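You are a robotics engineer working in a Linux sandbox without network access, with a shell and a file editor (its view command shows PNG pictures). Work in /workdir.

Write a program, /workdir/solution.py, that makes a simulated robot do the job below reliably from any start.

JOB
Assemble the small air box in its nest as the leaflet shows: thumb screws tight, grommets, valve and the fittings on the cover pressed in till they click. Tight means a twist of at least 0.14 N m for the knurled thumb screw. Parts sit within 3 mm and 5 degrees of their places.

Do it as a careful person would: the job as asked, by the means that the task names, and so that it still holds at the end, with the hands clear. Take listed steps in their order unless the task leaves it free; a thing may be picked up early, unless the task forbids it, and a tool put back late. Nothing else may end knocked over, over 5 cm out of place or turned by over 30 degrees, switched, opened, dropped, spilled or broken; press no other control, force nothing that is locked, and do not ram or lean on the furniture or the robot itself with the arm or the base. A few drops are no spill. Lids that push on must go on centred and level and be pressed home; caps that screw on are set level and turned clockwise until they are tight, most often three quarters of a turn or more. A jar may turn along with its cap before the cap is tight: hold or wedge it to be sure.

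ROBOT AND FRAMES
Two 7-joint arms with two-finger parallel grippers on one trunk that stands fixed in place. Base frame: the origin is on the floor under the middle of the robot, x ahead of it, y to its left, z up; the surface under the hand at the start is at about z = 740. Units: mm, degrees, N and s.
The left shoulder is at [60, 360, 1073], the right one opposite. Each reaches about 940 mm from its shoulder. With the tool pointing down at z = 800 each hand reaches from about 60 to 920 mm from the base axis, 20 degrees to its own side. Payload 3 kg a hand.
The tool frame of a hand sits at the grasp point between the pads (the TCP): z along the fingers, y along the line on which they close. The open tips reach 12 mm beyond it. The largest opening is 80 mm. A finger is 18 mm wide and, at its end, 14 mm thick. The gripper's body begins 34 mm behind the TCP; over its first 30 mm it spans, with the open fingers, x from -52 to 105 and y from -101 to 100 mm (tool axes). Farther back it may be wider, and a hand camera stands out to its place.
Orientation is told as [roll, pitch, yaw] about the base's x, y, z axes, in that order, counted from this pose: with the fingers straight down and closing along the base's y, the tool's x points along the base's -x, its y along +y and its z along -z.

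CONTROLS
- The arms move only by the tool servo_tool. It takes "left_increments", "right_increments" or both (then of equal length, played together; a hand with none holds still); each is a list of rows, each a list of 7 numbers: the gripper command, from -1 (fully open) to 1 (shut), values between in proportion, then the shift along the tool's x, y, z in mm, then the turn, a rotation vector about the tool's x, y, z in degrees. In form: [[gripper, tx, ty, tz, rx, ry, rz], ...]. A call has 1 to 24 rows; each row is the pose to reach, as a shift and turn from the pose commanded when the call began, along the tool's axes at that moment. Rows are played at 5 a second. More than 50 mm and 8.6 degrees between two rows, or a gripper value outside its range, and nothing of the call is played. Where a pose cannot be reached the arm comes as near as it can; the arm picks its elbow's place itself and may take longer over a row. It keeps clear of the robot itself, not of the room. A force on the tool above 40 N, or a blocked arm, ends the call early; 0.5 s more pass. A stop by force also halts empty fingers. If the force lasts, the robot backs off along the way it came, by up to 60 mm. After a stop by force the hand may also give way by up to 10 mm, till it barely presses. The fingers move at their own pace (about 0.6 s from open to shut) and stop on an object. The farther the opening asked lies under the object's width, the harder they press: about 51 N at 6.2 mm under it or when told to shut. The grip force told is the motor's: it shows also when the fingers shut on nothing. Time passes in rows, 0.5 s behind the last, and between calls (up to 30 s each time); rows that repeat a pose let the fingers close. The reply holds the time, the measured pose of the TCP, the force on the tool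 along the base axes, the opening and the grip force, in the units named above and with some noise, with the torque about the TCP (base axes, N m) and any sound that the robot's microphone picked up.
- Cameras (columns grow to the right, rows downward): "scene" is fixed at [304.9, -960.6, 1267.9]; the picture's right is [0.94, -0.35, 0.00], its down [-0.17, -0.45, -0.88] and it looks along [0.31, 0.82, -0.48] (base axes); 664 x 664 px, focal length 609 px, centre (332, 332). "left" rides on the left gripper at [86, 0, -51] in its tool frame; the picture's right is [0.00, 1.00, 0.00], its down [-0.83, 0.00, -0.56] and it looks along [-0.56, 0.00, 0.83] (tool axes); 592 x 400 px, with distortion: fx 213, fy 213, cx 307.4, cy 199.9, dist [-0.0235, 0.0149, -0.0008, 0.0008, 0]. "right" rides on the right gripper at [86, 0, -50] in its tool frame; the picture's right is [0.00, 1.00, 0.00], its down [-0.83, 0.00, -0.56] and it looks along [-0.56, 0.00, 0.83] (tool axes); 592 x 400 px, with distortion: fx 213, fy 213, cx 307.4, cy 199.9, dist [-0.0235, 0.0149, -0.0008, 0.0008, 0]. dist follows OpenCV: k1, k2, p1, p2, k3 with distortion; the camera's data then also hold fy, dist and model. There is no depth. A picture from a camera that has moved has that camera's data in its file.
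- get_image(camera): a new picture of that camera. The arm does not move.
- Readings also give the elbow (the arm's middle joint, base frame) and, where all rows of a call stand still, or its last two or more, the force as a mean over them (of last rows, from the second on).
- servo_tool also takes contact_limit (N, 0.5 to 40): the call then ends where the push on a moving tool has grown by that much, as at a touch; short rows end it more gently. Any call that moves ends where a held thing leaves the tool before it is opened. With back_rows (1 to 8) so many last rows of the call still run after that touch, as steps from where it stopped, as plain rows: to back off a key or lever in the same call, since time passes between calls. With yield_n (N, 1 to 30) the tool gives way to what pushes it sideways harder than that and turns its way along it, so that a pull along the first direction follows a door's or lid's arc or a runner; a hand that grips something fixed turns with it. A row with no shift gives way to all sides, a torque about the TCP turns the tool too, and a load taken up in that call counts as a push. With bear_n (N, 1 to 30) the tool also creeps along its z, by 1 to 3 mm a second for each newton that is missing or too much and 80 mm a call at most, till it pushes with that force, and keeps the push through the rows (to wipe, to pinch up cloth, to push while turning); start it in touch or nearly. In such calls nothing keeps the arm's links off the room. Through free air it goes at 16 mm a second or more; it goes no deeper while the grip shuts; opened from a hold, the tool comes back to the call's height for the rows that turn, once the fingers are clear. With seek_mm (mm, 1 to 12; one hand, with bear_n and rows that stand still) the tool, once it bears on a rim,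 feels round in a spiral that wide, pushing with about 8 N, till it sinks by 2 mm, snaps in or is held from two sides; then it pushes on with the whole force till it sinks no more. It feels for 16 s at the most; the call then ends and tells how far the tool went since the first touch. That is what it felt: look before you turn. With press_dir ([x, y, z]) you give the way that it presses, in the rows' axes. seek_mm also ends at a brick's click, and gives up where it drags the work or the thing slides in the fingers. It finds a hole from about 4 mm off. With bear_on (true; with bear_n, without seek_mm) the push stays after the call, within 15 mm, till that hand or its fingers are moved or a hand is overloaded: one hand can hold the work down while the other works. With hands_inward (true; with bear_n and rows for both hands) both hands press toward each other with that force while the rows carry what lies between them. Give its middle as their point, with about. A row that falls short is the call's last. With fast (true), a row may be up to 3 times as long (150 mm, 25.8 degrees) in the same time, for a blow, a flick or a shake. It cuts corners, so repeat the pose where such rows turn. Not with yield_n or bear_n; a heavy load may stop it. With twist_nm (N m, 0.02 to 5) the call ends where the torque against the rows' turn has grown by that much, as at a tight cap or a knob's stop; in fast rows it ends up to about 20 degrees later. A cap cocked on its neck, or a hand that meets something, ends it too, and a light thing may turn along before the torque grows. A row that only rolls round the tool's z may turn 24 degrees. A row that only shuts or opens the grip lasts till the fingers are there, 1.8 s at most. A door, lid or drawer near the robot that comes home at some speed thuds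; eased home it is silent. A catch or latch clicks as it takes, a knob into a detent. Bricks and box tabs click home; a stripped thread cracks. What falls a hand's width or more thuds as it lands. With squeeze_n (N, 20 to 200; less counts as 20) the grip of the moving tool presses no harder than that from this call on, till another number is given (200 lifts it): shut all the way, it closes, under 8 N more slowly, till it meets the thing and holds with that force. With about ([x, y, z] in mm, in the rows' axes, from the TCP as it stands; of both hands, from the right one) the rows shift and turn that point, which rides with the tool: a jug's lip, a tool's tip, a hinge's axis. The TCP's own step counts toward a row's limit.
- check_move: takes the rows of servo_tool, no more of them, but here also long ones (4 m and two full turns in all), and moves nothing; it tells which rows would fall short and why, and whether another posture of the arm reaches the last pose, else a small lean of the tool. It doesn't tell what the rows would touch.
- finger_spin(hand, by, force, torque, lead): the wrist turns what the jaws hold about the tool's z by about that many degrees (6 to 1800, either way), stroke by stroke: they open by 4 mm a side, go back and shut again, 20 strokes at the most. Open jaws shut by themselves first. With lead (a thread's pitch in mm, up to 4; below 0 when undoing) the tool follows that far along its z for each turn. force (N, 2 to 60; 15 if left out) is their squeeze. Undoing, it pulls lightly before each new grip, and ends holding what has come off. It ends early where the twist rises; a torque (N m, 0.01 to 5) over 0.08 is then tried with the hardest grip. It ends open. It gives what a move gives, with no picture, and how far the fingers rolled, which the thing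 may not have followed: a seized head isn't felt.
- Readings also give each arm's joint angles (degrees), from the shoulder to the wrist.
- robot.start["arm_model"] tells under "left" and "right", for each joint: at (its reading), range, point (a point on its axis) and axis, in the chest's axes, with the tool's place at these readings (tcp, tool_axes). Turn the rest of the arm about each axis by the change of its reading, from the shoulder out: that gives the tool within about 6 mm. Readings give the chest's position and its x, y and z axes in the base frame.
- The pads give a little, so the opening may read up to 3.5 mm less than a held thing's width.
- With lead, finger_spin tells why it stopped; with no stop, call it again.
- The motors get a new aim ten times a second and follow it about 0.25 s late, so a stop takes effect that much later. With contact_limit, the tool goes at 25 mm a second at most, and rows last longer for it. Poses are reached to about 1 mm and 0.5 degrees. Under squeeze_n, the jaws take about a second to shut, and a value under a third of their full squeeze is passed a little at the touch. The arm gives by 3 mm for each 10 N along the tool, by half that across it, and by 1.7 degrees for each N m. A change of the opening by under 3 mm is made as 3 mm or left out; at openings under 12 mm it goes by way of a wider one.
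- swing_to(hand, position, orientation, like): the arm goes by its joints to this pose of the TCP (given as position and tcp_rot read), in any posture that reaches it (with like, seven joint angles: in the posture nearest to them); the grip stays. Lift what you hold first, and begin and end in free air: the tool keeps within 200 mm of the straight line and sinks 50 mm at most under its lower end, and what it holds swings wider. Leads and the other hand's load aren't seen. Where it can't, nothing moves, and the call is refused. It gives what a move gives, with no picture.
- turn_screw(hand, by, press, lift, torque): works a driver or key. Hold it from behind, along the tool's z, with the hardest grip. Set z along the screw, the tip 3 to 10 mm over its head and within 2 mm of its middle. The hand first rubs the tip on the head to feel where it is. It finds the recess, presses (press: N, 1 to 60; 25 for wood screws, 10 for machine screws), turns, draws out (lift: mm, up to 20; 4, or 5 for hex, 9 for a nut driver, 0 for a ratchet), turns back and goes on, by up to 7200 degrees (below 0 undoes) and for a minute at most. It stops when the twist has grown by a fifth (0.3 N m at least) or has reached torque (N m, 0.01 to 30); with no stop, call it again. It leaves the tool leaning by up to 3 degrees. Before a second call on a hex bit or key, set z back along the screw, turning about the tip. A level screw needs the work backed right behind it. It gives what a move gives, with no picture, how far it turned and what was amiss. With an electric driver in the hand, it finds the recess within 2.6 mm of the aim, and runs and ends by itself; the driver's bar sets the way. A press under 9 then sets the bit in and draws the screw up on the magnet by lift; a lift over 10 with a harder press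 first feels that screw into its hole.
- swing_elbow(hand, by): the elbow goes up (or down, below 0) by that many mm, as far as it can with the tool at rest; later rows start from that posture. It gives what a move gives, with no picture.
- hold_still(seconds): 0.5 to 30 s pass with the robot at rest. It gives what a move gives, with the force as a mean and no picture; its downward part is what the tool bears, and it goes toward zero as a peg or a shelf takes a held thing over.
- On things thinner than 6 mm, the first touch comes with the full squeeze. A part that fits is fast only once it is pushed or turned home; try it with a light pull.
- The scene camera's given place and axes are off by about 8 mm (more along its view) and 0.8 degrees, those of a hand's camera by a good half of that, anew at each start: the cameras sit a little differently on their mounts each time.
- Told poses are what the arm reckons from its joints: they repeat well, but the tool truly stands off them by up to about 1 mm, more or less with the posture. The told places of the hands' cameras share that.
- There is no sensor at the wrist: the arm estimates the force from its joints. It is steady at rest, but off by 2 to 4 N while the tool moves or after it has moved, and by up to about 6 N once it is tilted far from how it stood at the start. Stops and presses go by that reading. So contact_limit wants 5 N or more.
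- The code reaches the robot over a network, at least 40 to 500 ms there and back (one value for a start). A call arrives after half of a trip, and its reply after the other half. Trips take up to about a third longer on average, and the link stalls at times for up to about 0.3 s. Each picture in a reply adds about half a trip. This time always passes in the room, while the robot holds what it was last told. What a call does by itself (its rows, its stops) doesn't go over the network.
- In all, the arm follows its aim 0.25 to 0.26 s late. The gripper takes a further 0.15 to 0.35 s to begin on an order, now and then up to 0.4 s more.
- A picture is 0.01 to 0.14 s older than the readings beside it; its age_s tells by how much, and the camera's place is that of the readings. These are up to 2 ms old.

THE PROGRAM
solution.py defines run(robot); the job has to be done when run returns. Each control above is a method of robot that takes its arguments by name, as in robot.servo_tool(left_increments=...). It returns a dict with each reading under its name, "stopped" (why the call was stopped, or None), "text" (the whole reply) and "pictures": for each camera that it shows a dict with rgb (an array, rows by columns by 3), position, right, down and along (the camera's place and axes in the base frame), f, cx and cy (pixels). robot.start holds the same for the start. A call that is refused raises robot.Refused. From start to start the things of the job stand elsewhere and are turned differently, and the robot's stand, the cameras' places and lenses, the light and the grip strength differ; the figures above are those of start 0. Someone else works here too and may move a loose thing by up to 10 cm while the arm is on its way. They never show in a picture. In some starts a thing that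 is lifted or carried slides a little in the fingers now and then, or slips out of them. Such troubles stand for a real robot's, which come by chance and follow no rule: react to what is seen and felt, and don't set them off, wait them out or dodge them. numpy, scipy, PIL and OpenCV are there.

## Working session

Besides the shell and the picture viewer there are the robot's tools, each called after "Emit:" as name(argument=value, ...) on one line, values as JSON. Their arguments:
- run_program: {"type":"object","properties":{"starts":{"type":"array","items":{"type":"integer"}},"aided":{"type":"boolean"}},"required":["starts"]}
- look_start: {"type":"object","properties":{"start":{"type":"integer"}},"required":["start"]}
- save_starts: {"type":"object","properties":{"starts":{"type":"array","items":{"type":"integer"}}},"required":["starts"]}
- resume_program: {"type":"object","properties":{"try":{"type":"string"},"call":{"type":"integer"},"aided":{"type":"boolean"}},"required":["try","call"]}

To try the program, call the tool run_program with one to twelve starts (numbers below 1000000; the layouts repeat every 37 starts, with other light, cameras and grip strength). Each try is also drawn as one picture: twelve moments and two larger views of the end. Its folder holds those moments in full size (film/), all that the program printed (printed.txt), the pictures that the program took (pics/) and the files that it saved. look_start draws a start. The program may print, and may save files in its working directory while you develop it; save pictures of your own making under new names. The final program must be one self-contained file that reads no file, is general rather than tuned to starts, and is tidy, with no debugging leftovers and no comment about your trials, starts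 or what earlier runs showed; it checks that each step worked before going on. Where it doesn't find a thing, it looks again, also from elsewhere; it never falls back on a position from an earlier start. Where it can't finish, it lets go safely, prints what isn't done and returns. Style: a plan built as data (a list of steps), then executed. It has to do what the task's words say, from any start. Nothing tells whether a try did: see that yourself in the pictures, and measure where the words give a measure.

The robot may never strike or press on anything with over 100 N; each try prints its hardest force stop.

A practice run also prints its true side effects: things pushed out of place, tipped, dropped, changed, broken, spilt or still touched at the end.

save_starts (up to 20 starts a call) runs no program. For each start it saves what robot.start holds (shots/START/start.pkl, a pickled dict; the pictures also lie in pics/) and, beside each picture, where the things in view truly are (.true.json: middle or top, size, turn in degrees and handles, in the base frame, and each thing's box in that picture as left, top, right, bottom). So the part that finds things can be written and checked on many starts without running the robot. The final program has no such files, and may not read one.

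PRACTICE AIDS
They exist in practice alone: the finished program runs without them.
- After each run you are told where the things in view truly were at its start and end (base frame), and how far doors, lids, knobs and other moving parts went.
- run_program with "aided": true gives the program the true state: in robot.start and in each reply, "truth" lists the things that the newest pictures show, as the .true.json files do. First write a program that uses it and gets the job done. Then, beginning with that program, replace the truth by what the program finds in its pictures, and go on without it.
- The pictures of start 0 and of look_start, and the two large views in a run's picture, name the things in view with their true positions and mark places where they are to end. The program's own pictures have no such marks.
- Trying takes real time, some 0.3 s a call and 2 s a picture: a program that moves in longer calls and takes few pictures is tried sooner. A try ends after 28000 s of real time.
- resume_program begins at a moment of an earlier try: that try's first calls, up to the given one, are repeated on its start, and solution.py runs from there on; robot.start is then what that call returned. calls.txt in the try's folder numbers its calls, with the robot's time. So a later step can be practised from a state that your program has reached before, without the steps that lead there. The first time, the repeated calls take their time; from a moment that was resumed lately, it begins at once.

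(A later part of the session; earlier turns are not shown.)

```bash
cd /workdir && cat src/30_view.py src/20_shape.py
```

```text
# ------------------------------------------------------------------ pictures

def sample(image, uv, how=cv2.INTER_LINEAR):
    """The image's values at pixel positions (0 outside it)."""
    at = np.asarray(uv, "f4").reshape(-1, 2)
    padded = np.pad(at, ((0, -len(at) % 256 or 256), (0, 0))).reshape(-1, 256, 2)
    values = cv2.remap(image, padded, None, how).reshape(-1, *image.shape[2:])
    return values[:len(at)].reshape(uv.shape[:-1] + image.shape[2:])


class Rig:
    """The corrections to an arm's told places: of its camera on the tool, and of the tool in the room."""

    def __init__(self):
        self.mount, self.offset = np.eye(4), np.zeros(3)


class View:
    """A picture from a hand's camera, with the told pose of the tool."""

    def __init__(self, picture, rig, tool, opening):
        self.rgb, self.rig, self.tool, self.opening = picture["rgb"], rig, tool, opening
        u, _, vt = np.linalg.svd(np.array([picture[k] for k in ("right", "down", "along")], float).T)
        self.camera = frame(CAMERA, tool[:3, :3].T @ u @ vt)
        self.f = np.array([picture["f"], picture.get("fy", picture["f"])], float)
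        self.centre = np.array([picture["cx"], picture["cy"]], float)
        self.dist = np.array(picture.get("dist", [0] * 5), float)
        self._edges = self._free = self._colours = None

    @property
    def pose(self):
        pose = self.tool @ self.camera @ self.rig.mount
        pose[:3, 3] += self.rig.offset
        return pose

    @property
    def eye(self):
        return self.pose[:3, 3]

    def from_tool(self, squash=1.0):
        """The same view in the frame of the camera's hand, whose jaws may squash things to a share of their width."""
        view = copy.copy(self)
        view.tool = frame(-self.rig.offset, np.diag([1, squash, 1]))
        return view

    def project(self, points):
        pose = self.pose
        q = (points - pose[:3, 3]) @ pose[:3, :3]
        z = np.maximum(q[..., 2], 1e-3)
        x, y = np.clip(q[..., 0] / z, -2.5, 2.5), np.clip(q[..., 1] / z, -2.5, 2.5)
        k1, k2, p1, p2, k3 = self.dist
        r2 = x * x + y * y
        radial = 1 + r2 * (k1 + r2 * (k2 + r2 * k3))
        return np.stack([x * radial + 2 * p1 * x * y + p2 * (r2 + 2 * x * x),
                         y * radial + p1 * (r2 + 2 * y * y) + 2 * p2 * x * y], -1) * self.f + self.centre

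    @property
    def free(self):
        """Where the picture is not covered by the camera's own hand."""
        if self._free is None:
            covered = np.ones(self.rgb.shape[:2], "u1")
            covered[1:352, 1:-1] = 0
            for box in finger_boxes(self.opening):
                corners = self.from_tool().project(np.array(list(itertools.product(*box.T))))
                cv2.fillConvexPoly(covered, cv2.convexHull(np.round(corners).astype("i4")), 1)
            self._free = 1 - cv2.dilate(covered, np.ones((5, 5), "u1"))
        return self._free

    def shows(self, points):
        return sample(self.free, self.project(points), cv2.INTER_NEAREST) > 0

    def edges(self, uv=None):
        """The relative contrast at pixels, as a vector at twice the gradient's angle."""
        if self._edges is None:
            image = cv2.GaussianBlur(self.rgb.astype("f4"), (0, 0), 0.6)
            gx, gy = (cv2.Scharr(image, -1, *d, scale=1 / 32) for d in ((1, 0), (0, 1)))
            doubled = np.dstack([(gx * gx - gy * gy).mean(2), (2 * gx * gy).mean(2)])
            level = cv2.blur(image.mean(2), (5, 5)) + 60
            doubled /= (np.sqrt(np.hypot(doubled[..., 0], doubled[..., 1]) + 1e-6) * level)[..., None]
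            self._edges = (doubled * 1e4).astype("i2")
        return (self._edges if uv is None else sample(self._edges, uv)) * np.float32(1e-4)

    def colours(self, uv=None):
        """The colours at pixels, relative to the bare table in the same light."""
        if self._colours is None:
            image = cv2.GaussianBlur(self.rgb.astype("f4"), (0, 0), 0.7)
            grey = image[:260:4, ::4].reshape(-1, 3)
            grey = grey[grey.min(1) >= min(0.72, np.percentile(grey.min(1) / (grey.max(1) + 1), 90)) * grey.max(1)]
            image /= np.median(grey[grey.sum(1) >= np.percentile(grey.sum(1), 60)], 0) + 1
            light = cv2.morphologyEx(cv2.blur(image.max(2), (5, 5)), cv2.MORPH_CLOSE, np.ones((51, 51), "u1"))
            self._colours = (160 * image / cv2.blur(light, (15, 15)).clip(0.65, 1.2)[..., None]).clip(0, 255).astype("u1")
        return (self._colours if uv is None else sample(self._colours, uv)) / np.float32(160)


FAINT = 0.02        # the relative contrast at which an edge counts half


@dataclass(eq=False)
class Thing:
    kind: str
    shape: Shape
    pose: np.ndarray
    score: float = 0.0

    @property
    def middle(self):
        return place(self.pose, self.shape.middle)

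    @property
    def skin(self):
        return place(self.pose, self.shape.skin)

    def at(self, pose):
        return Thing(self.kind, self.shape, pose, self.score)

    def hides(self, points, eye):
        back = inverse(self.pose)
        sight, middle = unit(points - eye), self.middle - eye
        near = np.flatnonzero((np.linalg.norm(np.cross(sight, middle), axis=1) < self.shape.radius)
                              & (np.linalg.norm(points - eye, axis=1) > np.linalg.norm(middle) - self.shape.radius))
        hidden = np.zeros(len(points), bool)
        hidden[near] = self.shape.hides(place(back, points[near]), place(back, eye))
        return hidden


def seen_edges(thing, view, others=()):
    """The thing's edge samples that a view should show, and the weight of each."""
    i, silhouette = thing.shape.outline(place(inverse(thing.pose), view.eye))
    points = place(thing.pose, thing.shape.points[i])
    keep = view.shows(points)
    for other in others:
        keep[keep] = ~other.hides(points[keep], view.eye)
    return i[keep], (thing.shape.lengths[i] * np.where(silhouette, 1.0, 0.6))[keep]


def edge_pixels(thing, view, i):
    """Edge samples as points, pixels, normals in the picture and pixels per mm along those normals."""
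    points = place(thing.pose, thing.shape.points[i])
    uv = view.project(points)
    slopes = np.stack([view.project(points + 0.1 * axis) - uv for axis in (X, Y, Z)], -1) * 10
    along = unit(np.einsum("nij,nj->ni", slopes, thing.shape.tangents[i] @ thing.pose[:3, :3].T))
    normals = np.c_[-along[:, 1], along[:, 0]]
    return points, uv, normals, np.einsum("ni,nij->nj", normals, slopes)


def doubled(normals):
    return np.stack([normals[..., 0] ** 2 - normals[..., 1] ** 2, 2 * normals[..., 0] * normals[..., 1]], -1)


def match_edges(thing, view, i, reach):
    """Looks for each edge sample across its line: its point, pixels per mm, offset in pixels and strength."""
    points, uv, normals, slopes = edge_pixels(thing, view, i)
    steps = np.arange(-np.ceil(reach) - 1, np.ceil(reach) + 2)
    contrast = np.sum(view.edges(uv[:, None] + normals[:, None] * steps[:, None])
                      * doubled(normals)[:, None], -1).clip(0)
    before, here, after = contrast[:, :-2], contrast[:, 1:-1], contrast[:, 2:]
    strength = np.where((here >= before) & (here > after), here ** 2 / (here ** 2 + FAINT ** 2), 0)
    offsets = steps[1:-1] + 0.5 * (after - before) / np.maximum(2 * here - before - after, 1e-6)
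    best = np.argmax(strength * (0.3 + here) / (1 + (offsets / (0.6 * reach)) ** 2), axis=1)
    rows = np.arange(len(i))
    return points, slopes, offsets[rows, best].clip(-reach - 1, reach + 1), strength[rows, best]


def robust_solve(J, offsets, weights, scale, prior, wish=0.0):
    """Least squares with outliers weighed down; prior is each unknown's stiffness toward its wish."""
    x = np.zeros(J.shape[1])
    for _ in range(3):
        w = weights / (1 + ((offsets - J @ x) / scale) ** 2) ** 2
        x = np.linalg.solve(J.T @ (J * w[:, None]) + np.diag(prior), J.T @ (w * offsets) + prior * wish)
    return x


def motion_rows(points, slopes, about):
    """Pixels per mm of shift and per degree of turn about a point."""
    return np.c_[slopes, np.radians(np.cross(points - about, slopes))]


def nudged(T, x, about):
    return shifted(twisted(T, turn(unit(x[3:]), np.linalg.norm(x[3:])), about), x[:3])


ANY_WAY = np.array([1, 1, 1, 0.1, 0.1, 0.1]) * 0.3      # stiffness against shifts and turns in a fit
LEVEL = np.array([0.3, 0.3, 0.3, 1e9, 1e9, 0.03])
RESTING = np.array([0.3, 0.3, 1e9, 1e9, 1e9, 0.03])
SLIDING = np.array([1, 1, 1e9, 1e9, 1e9, 1])
NEARLY = np.array([3, 3, 10, 1e9, 1e9, 3])
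IN_JAWS = np.array([6, 3, 1.5, 1, 0.15, 1])             # in the tool frame


def fit(thing, views, others=(), reaches=(6, 4, 3, 2, 1.5), stiff=ANY_WAY, anchor=None):
    """The thing moved onto the edges in the views, and drawn toward the anchor's pose if there is one.
    Its score is the share of its edges that are there."""
    thing = thing.at(thing.pose)
    others = [o for o in others if o is not thing]
    seen = looked_from = None
    for reach in reaches:
        if seen is None or gap(looked_from, thing.pose)[0] > 3 or gap(looked_from, thing.pose)[1] > 4:
            seen, looked_from = [(v, *seen_edges(thing, v, others)) for v in views], thing.pose
            seen = [s for s in seen if len(s[1]) > 5]
        if not seen:
            thing.score = 0.0
            return thing
        points, slopes, offsets, strength = map(np.concatenate,
                                                zip(*(match_edges(thing, v, i, reach) for v, i, _ in seen)))
        weights = np.concatenate([w for _, _, w in seen])
        J = motion_rows(points, slopes, thing.middle)
        wish = np.r_[anchor.middle - thing.middle, rotvec(anchor.pose[:3, :3] @ thing.pose[:3, :3].T)] if anchor else 0.0
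        x = robust_solve(J, offsets, weights * strength, max(0.7 * reach, 1.0), stiff, wish)
        thing.pose = nudged(thing.pose, x, thing.middle)
    thing.score = np.sum(weights * strength * np.exp(-0.5 * ((offsets - J @ x) / 0.8) ** 2)) / (weights.sum() + 15)
    return thing


def pad_edges():
    """Edges of the dark pads on the open fingers, in the tool frame."""
    lines = np.array([((9, 41.5, 9.4), (9, 47, 9.4)), ((9, 49.1, -4), (9, 49.1, 7)),
                      ((-9, 41.5, -5.2), (-9, 46.5, -5.2)), ((6, 48.2, -5.6), (-7, 48.2, -5.6))])
    a, b = np.concatenate([lines, lines * (1, -1, 1)]).transpose(1, 0, 2)
    points = a + (b - a) * np.linspace(0, 1, 5)[:, None, None]
    return Thing("pads", SimpleNamespace(points=points.reshape(-1, 3), tangents=np.tile(unit(b - a), (5, 1))), np.eye(4))


def calibrate(things, views, reaches=(18, 15, 12, 10, 8, 6, 5, 5, 4, 3, 2, 2, 1.5)):
    """Fits things that rest on the table as one, together with the rigs of the views, which also show the pads."""
    rigs, about, pads = list(dict.fromkeys(v.rig for v in views)), things[0].middle, pad_edges()
    prior = np.concatenate([RESTING] + [[15.0] * 3 + [300.0] * 3 + [150.0] * 3] * len(rigs))
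    seen = [(t, v, *seen_edges(t, v, [o for o in things if o is not t])) for t in things for v in views]
    seen, on_pads = [s for s in seen if len(s[2]) > 20], []
    for rig in rigs:
        view = next(v for v in views if v.rig is rig).from_tool()
        view.rgb, view._edges = sum(v.rgb / np.float32(sum(w.rig is rig for w in views)) for v in views if v.rig is rig), None
        on_pads.append((pads, view, np.arange(len(pads.shape.points)), 100))
    for reach in reaches:
        rows = []
        for thing, view, i, weights in seen + on_pads * (reach < 6):
            if thing is pads:
                view.tool = frame(-view.rig.offset)
            points, slopes, offsets, strength = match_edges(thing, view, i, reach)
            J, k = np.zeros((len(i), len(prior))), 6 + 9 * rigs.index(view.rig)
            J[:, k:k + 6] = -motion_rows(place(inverse(view.pose), points), slopes @ view.pose[:3, :3], 0)
            if thing is not pads:
                J[:, :6], J[:, k + 6:k + 9] = motion_rows(points, slopes, about), -slopes
            rows.append((J, offsets, weights * strength))
        wish = np.concatenate([np.zeros(6)] + [-np.r_[rig.mount[:3, 3], rotvec(rig.mount[:3, :3]), rig.offset] for rig in rigs])
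        x = robust_solve(*map(np.concatenate, zip(*rows)), max(0.7 * reach, 1.0), prior, wish)
        for thing in things:
            thing.pose = nudged(thing.pose, x[:6], about)
        for rig, step in zip(rigs, x[6:].reshape(-1, 9)):
            rig.mount, rig.offset = rig.mount @ nudged(np.eye(4), step[:6], np.zeros(3)), rig.offset + step[6:]
    for view in views:
        view._free = None

# -------------------------------------------------------------------- shapes

class Piece:
    """A convex body between two polygons. It hides and blocks if solid, and shows edges if drawn."""

    def __init__(self, low, high, at=(0, 0), T=np.eye(4), solid=True, drawn=True, hole=False, colour=None):
        self.low, self.high = place(T, low + (*at, 0)), place(T, high + (*at, 0))
        self.solid, self.drawn, self.hole, self.colour = solid and not hole, drawn, hole, colour
        self.up = T[:3, 2]
        self.sides = unit(np.cross(np.roll(self.low, -1, 0) - self.low, self.high - self.low))
        self.normals = np.vstack([self.sides, self.up, -self.up])
        self.offsets = np.sum(self.normals * np.vstack([self.low, self.high[0], self.low[0]]), 1)

    def depth(self, points):
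        return np.min(self.offsets - points @ self.normals.T, axis=1)

    def wire(self):
        """The corners, and points along the long edges."""
        edges = self.edges(30)
        return np.vstack([self.low, self.high, edges[edges[:, -1] > 20, :3]])

    def edges(self, step):
        """Rows of point, tangent, the two faces' normals and the length that each stands for."""
        up = np.broadcast_to(self.up, self.low.shape)
        sets = [(self.high, np.roll(self.high, -1, 0), up, up if self.hole else self.sides)]
        if not self.hole:
            sets += [(self.low, np.roll(self.low, -1, 0), -up, self.sides),
                     (self.low, self.high, np.roll(self.sides, 1, 0), self.sides)]
        a, b, n1, n2 = map(np.vstack, zip(*sets))
        length = np.linalg.norm(b - a, axis=1)
        count = np.maximum(1, (length / step + 0.43).astype(int))
        i = np.repeat(np.arange(len(a)), count)
        t = np.concatenate([(np.arange(n) + 0.5) / n for n in count])[:, None]
        return np.c_[a[i] + (b - a)[i] * t, unit(b - a)[i], n1[i], n2[i], (length / count)[i]]

    def surface(self, step):
        """Rows of point and normal, spread over the faces."""
        def spread(a, b, count):
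            return a + (b - a) * np.linspace(0, 1, count)[:, None, None]

        def count(a, b):
            return int(np.linalg.norm(a - b, axis=-1).max() / step) + 2

        rows = []
        for i, normal in enumerate(self.sides):
            a, b = np.array([self.low[i], self.high[i]]), np.array([self.low[i - len(self.low) + 1],
                                                                     self.high[i - len(self.low) + 1]])
            rims = spread(a, b, count(a, b))[:-1]
            rows.append((spread(rims[:, 0], rims[:, 1], count(*a)), normal))
        rims = np.vstack([wall[[0, -1]].transpose(1, 0, 2) for wall, _ in rows])
        for rim, normal in ((rims[:, 0], -self.up), (rims[:, 1], self.up)):
            rows.append((spread(rim, rim.mean(0), count(rim, rim.mean(0))), normal))
        rows = np.vstack([np.c_[p.reshape(-1, 3), np.tile(n, (p.size // 3, 1))] for p, n in rows])
        cells = np.c_[np.round(rows[:, :3] / (0.8 * step)), np.round(rows[:, 3:] @ self.up)]
        return rows[np.sort(np.unique(cells, axis=0, return_index=True)[1])]


def rod(z0, z1, d0, d1=None, sides=24, **options):
    """A cylinder or cone, by its heights and diameters."""
    a = (np.arange(sides) + 0.5) * 2 * np.pi / sides
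    ring = np.c_[np.cos(a), np.sin(a), 0 * a] / (1 + np.cos(np.pi / sides))
    return Piece(ring * d0 + z0 * Z, ring * (d1 or d0) + z1 * Z, **options)


def slab(z0, z1, lx, ly, corner=0.0, taper=0.0, **options):
    """A block, by its heights and sides; its corners may be round and its top smaller."""
    def outline(less, z):
        points = []
        for k, sign in enumerate(((1, 1), (-1, 1), (-1, -1), (1, -1))):
            for a in np.radians(90 * k + np.linspace(0, 90, 5 if corner else 1)):
                middle = np.multiply(sign, (lx / 2 - corner - less, ly / 2 - corner - less))
                points.append((middle[0] + corner * np.cos(a), middle[1] + corner * np.sin(a), z))
        return np.array(points)
    return Piece(outline(0, z0), outline(taper, z1), **options)


def bore(z, d, deep=30, **options):
    return rod(z - deep, z, d, hole=True, **options)


def window(z, lx, ly, corner=0.0, deep=1, **options):
    return slab(z - deep, z, lx, ly, corner, hole=True, **options)


def lathe(*steps):
    """Rods stacked along z; each step is (height of its top, diameter[, top diameter])."""
    return [rod(z0, *step) for z0, step in zip([0] + [s[0] for s in steps], steps)]


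ALONG_X = frame(R=turn(Y, 90))          # lays a piece's z along x; its "at" is then (-z, y)


class Shape:
    """A rigid thing: samples of its edges and its surface, and the planes that bound it."""

    def __init__(self, pieces, step=2.0):
        self.solids, self.holes = [p for p in pieces if p.solid], [p for p in pieces if p.hole]
        self.normals = np.vstack([p.normals for p in self.solids])
        self.offsets = np.concatenate([p.offsets for p in self.solids])
        self.firsts = np.cumsum([0] + [len(p.offsets) for p in self.solids[:-1]])
        drawn = [(p, p.edges(step)) for p in pieces if p.drawn]
        rows = np.vstack([e for _, e in drawn])
        holes = np.concatenate([[p.hole] * len(e) for p, e in drawn])
        keep = self.depth(rows[:, :3] + 0.2 * unit(rows[:, 6:9] + rows[:, 9:12])) < 0
        for a, b in ((6, 9), (9, 6)):       # where pieces join flush there is no edge
            keep &= holes | (self.depth(rows[:, :3] + 0.4 * rows[:, a:a + 3] - 0.1 * rows[:, b:b + 3]) < 0) \
                | (np.sum(rows[:, 6:9] * rows[:, 9:12], 1) > 0.8)
        self.points, self.tangents, self.face1, self.face2, self.lengths = np.split(rows[keep], [3, 6, 9, 12], 1)
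        self.lengths = self.lengths[:, 0]
        self.sharp = holes[keep] | (np.sum(self.face1 * self.face2, 1) < 0.8)
        faces = [(p, p.surface(max(step, 2.5))) for p in self.solids]
        rows = np.vstack([s for _, s in faces])
        outer = self.depth(rows[:, :3] + 0.3 * rows[:, 3:]) < 0
        self.skin, self.skin_normals = rows[outer, :3], rows[outer, 3:]
        self.skin_colours = np.array([p.colour or "" for p, s in faces for _ in s])[outer]
        self.middle = (self.skin.min(0) + self.skin.max(0)) / 2
        self.radius = np.linalg.norm(self.skin - self.middle, axis=1).max()

    def depth(self, points):
        """How far points lie inside the shape (below 0: outside)."""
        return np.max([p.depth(points) for p in self.solids], axis=0)

    def blocks(self, points, deeper):
        """Which points lie that deep in the shape, and not in one of its holes."""
        inside = self.depth(points) > deeper
        for hole in self.holes:
            inside[inside] = hole.depth(points[inside]) < -deeper
        return inside

    def hides(self, points, eye, slack=0.3):
        """Which points the shape hides from the eye (both in the shape's frame)."""
        if not len(points):
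            return np.zeros(0, bool)
        normals, room = self.normals.astype("f4"), (self.offsets - slack - self.normals @ eye).astype("f4")
        closing = (points - eye).astype("f4") @ normals.T
        t = room / np.where(np.abs(closing) < 1e-6, np.float32(1e-6), closing)
        enter = np.maximum.reduceat(np.where(closing <= -1e-6, t, np.float32(0)), self.firsts, axis=1)
        leave = np.minimum.reduceat(np.where(closing > -1e-6, t, np.float32(1)), self.firsts, axis=1)
        return np.any(enter < leave, axis=1)

    def outline(self, eye):
        """The edge samples that the eye sees, and which of them are on the silhouette."""
        sight = eye - self.points
        front1, front2 = np.sum(self.face1 * sight, 1) > 0, np.sum(self.face2 * sight, 1) > 0
        i = np.flatnonzero((front1 != front2) | (self.sharp & front1))
        i = i[~self.hides(self.points[i], eye)]
        return i, (front1 != front2)[i]
```

```bash
cd /workdir && sed -n 262,320p src/50_find.py; cat tools/sum.py; cat exp/head.py; cat tools/looks.py; ls runs | tail -30; df -h . | tail -1
```

```text
    thing.score *= min(1, colour / 0.65) * min(1, shown / 0.16) ** 0.5 * np.exp(-8 * sunk.mean() - max(afloat - 3, 0) / 15)
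    return thing


def at_rest(thing, views, others, relief):
    """The thing in a nearby pose in which it could rest on a level floor, if the views bear that out."""
    axis, found = thing.pose[:3, 2], [thing]
    for lean in (a for a in (0, 180, *LYING.get(thing.kind, [90])) if abs(a - tilt(thing.pose)) < 18):
        across = unit(np.cross(Z, axis + 1e-6 * X))
        rest = thing.at(twisted(thing.pose, turn(across, lean - tilt(thing.pose)), thing.middle))
        drop = np.min(rest.skin[:, 2] - relief.at(rest.skin))
        for aside in (0, -3, 3) if thing.kind in ("screw", "bush") and 0 < lean < 180 else (0,):
            guess = rest.at(shifted(rest.pose, aside * across - drop * Z * (abs(drop) < 4)))
            found.append(judged(fit(guess, views, others, (3, 2, 2, 1.5), RESTING if abs(drop) < 4 else LEVEL),
                                views, others, relief))
    return max(found, key=lambda t: t.score * (0.83 if t is thing else 1))


def best_near(kind, centre, views, known, relief):
    """A part's best pose near a point."""
    probe = Thing(kind, SHAPES[kind], frame(centre - SHAPES[kind].middle + 6 * Z))
    others = [t for t in known if np.linalg.norm(t.middle - centre) < t.shape.radius + 50]
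    views = nearest_views(probe, views, 6, others)
    guesses = guesses_near(kind, centre, min(relief.at(centre, 12), centre[2] + 8), views[:4])
    found = [fit(t, views, others, (4, 3, 2, 1.5)) for t in guesses] \
        + [fit(t, views, others, (2, 1.5), LEVEL) for t in guesses_in_holes(kind, centre, others)]
    best = max((judged(t, views, others, relief) for t in found), key=lambda t: t.score, default=probe)
    return at_rest(best, views, others, relief) if best.score > 0.2 else best


def find_small(wanted, views, known, box, refuted=()):
    """The small parts in a region, but for the refuted ones; wanted tells how many of each kind there are at most."""
    def mark(view, uv):
        return sample(marks[view], uv, cv2.INTER_NEAREST)

    def coloured(view, uv):
        return np.where(mark(view, uv) > 0, has_colour(view.colours(uv), SMALL[kind]), mark(view, uv))

    relief, points = Relief(known), lattice(box, [7, 13, 20, 45], 3.0)
    points[..., 2] += relief.at(points) * (1, 1, 1, 0) + (0, 0, 0, TABLE)      # the last is for a screw on its tip
    points = points[(points[..., 2] > relief.at(points)) & (Relief(t for t in known if t.kind in SCENERY).at(points) == TABLE)]
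    marks, found = {view: strange(view, known) for view in views}, []
    points = points[vote(views, points, mark) > 0.3]
    for kind in (k for k in wanted if wanted[k]):
        tries = wanted[kind] + (8 if kind in ("sensor", "baffle", "elbow") else 20)
        guesses, best = [], []
        for centre in itertools.islice(spots(kind, points, vote(views, points, coloured) ** 3 * np.where(points[:, 2] == TABLE + 45, 3 * (kind == "screw"), 1)), tries):
            guesses.append(best_near(kind, centre, views, known + found, relief))
            best = []
            for thing in sorted(guesses, key=lambda t: -t.score):
                if thing.score > LIKELY and all(np.linalg.norm(t.middle - thing.middle) > 11 for t in found + best + [t for t in refuted if t.kind == kind]):
                    best.append(thing)
            if sum(t.score > SURE.get(kind, 0.5) for t in best) >= wanted[kind]:
                break
        for thing in best[:wanted[kind]]:
            found.append(thing)
            points = points[thing.shape.depth(place(inverse(thing.pose), points)) < -7]
    return found

import sys,glob,re
for d in sorted(glob.glob(f'/workdir/runs/{sys.argv[1]}_start*'),key=lambda d:int(d.split('start')[1])):
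    s=int(d.split('start')[1]); out=[]; step=''; n=dict(peck=0,over=0,swing=0,down=0)
    try: L=open(d+'/log.txt').read().split('\n')
    except: continue
    for l in L:
        m=re.search(r'STEP (\d+) (\w+) (\w*)',l)
        if m: step=f'{m[1]}{m[3][:4]}'
        c=l[1:].split(' ')[0]
        if '!!' in l: out.append(f'{step}@{c} '+re.sub(r'^\w+: ','',l.split('!! ')[1]))
        elif 'REFUTED' in l: out.append(f'{step}@{c} REF')
        elif 'heard' in l and 'snap' not in l: out.append(f'{step}@{c} '+l.split(']')[1].strip())
        elif 'out of reach' in l or 'left the tool' in l: out.append(f'{step}@{c} '+('reach' if 'reach' in l else 'LEFT'))
        n['over']+='look over' in l; n['swing']+='swing' in l; n['down']+='set_down' in l
    print(f'== {s} (L{s%37}) at {step} {L[-2][:14] if len(L)>1 else ""} over{n["over"]} swing{n["swing"]} down{n["down"]}:',' | '.join(out))

import pickle,sys
np.set_printoptions(precision=1,suppress=True,linewidth=200)
def begin(robot,run):
    import glob
    d=pickle.load(open(sorted(glob.glob(f'/workdir/runs/{run}/state*.pkl'))[0],'rb')); robot.start={**d['start'],**robot.start}
    arms=[Arm(robot,s) for s in ('left','right')]
    for a,m in zip(arms,d['mounts']): a.rig.mount,a.rig.offset=m
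    return arms
OUT=open('out.txt','w')
def out(*a): print(*a,file=OUT,flush=True)
def show(arm,tag):
    r=arm.reply; s=arm.side; out(tag,'t%.1f'%r['t'],r[s+'_position'],'F',r[s+'_force'],'w',r[s+'_gripper_width'],r[s+'_finger_force'],r.get('heard') or '',(r.get('stopped') or '')[:60])
def truth(robot,names=('grommet','housing','cover','filter','bush','sleeve'),cam='scene'):
    p=robot.get_image(camera=cam); t=p.get('truth') or []; t=t['things'] if isinstance(t,dict) else t
    out('   ',p.get('heard') or '',*[f"{x['name'].split()[-1][:4]}{[round(v) for v in x['centre']]}t{x.get('tilt')}".replace(' ','') for x in t if any(n in x['name'] for n in names)])
    return t
def seis(robot,tag='',cam='scene',names=('grommet','housing','cover','bush','screw')):
    p=robot.get_image(camera=cam); t=p.get('truth') or []; t=t['things'] if isinstance(t,dict) else t
    h=[w for w in ('pop','snap','thud','click') if w in str(p.get('heard'))+p.get('text','')[:0]]
    out('   ',tag,*h,*[f"{x['name'].split()[-1][:2]}{x['centre'][0]:.0f},{x['centre'][1]:.0f},{x['centre'][2]:.0f}t{x.get('tilt')}y{x['yaw']:.0f}" for x in t if any(n in x['name'] for n in names) and ('screw' not in x['name'] or x['centre'][2]>790)])
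    return p
def things(p,name): 
    t=p['truth']; t=t['things'] if isinstance(t,dict) else t
    return [x for x in t if name in x['name']]
class Seis:
    def __init__(s,robot): s.r=robot; s.b=None; s()
    def __call__(s):
        p=s.r.get_image(camera='scene'); b=[(np.array(x['centre']),x['yaw']) for x in things(p,'bush')]; old,s.b=s.b,b; s.p=p
        d=[] if old is None else [abs((y-min(old,key=lambda o:np.linalg.norm(o[0]-c))[1]+180)%360-180) if abs(c[2]-771)<2 else -1 for c,y in b]
        f=lambda n:' '.join(f"{x['centre'][0]:.0f},{x['centre'][1]:.0f},{x['centre'][2]:.0f}t{x.get('tilt')}" for x in things(p,n) if x['centre'][2]>770)
        return f"[{' '.join('%.0f'%v for v in d)}] sc {f('screw')} co {f('cover')} ho {f('housing')}"
from dev import *
import json
def looks(run):
    d=sorted(glob.glob(f'/workdir/runs/{run}*'))[0]; out=[]
    with open(d+'/looks.pkl','rb') as f:
        while True:
            try: x=pickle.load(f)
            except EOFError: break
            x['dir']=d; out.append(x)
    P=sorted((p for p in glob.glob(d+'/pics/*.png') if re.search(r'/\d+_(left|right).png',p) and '/000_' not in p),key=lambda p:int(p.split('/')[-1].split('_')[0]))
    for x,p in zip(out,P[max(len(P)-len(out),0):] if len(P)>len(out)+1 else P): x['png']=p
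    return out
def view_of(x,mount=None):
    p=x['png']; j=json.load(open(p[:-4]+'.json')); j['rgb']=cv2.imread(p)[...,::-1].copy()
    v=View(j,rig_of(x['mount']) if mount is None else mount,x['tool'],x['opening']); v.call=x['call']; v.who=x['who']; v.side=x['side']
    if 'told' in x: v.told=x['told']
    return v
def things_of(x): return [Thing(k,SHAPES[k],T.astype(float),1) for k,T in x['things']]
def held_of(x): return x['held'] and Thing(x['held'][0],SHAPES[x['held'][0]],shifted(x['tool'],rig_of(x['mount']).offset)@x['held'][1])
def dT(T):
    R=T[:3,:3]; l=angle(R[:,2],-Z); return f"{'u' if R[2,0]>0 else 'd'}{l:.0f}"+(f"r{abs(angle(R[:,1],Z)-90):.0f}" if abs(R[2,1])>.1 else '')+f"y{heading(T@frame(R=DOWN)):.0f}"
def dway(r): return r and ' > '.join(f'{"LR"[m.arm]}{"*"*m.start.pinched} w{m.width:.0f}/{m.opening:.0f} {dT(m.take)}-{dT(m.give)} t{tilt(m.end.thing.pose):.0f}{"H"*bool(m.end.seat)} ({m.effort:.1f}/{m.price:.1f})' for m in r)
def fake_job(start,things):
    j=Job(SimpleNamespace(start=start),Counter(s[1].kind for s in PLAN if Job.fit_part in s)); j.things=things; return j
def job_at(run,call):
    x=[x for x in looks(run) if x['call']<=call][-1]; return fake_job(pickle.load(open(sorted(glob.glob(x['dir']+'/state*.pkl'))[0],'rb'))['start'],things_of(x))
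def dsite(s):
    p=(s.prices+s.grasps[2]).min(0); out={}
    for k in np.argsort(p):
        if p[k]<np.inf: G=s.grasps[0][k]; out.setdefault((round(s.grasps[1][k]),round(np.degrees(np.arctan2(G[2,0],-G[2,2])))),round(p[k],1))
    return ' '.join(f'w{w}a{a}:{v}' for (w,a),v in sorted(out.items()))
026_start9
027_start0
027_start1
027_start16
027_start3
027_start31
027_start5
027_start7
027_start9
028_start0
029_start0
030_start1
031_start1
032_start105
032_start110
032_start74
032_start77
032_start79
032_start81
032_start83
032_start90
033_start77
034_start77
035_start77
036_start77
037_start105
038_start105
039_start105
040_start105
041_start0
/dev/vda        252G  7.7G   74G  10% /
```

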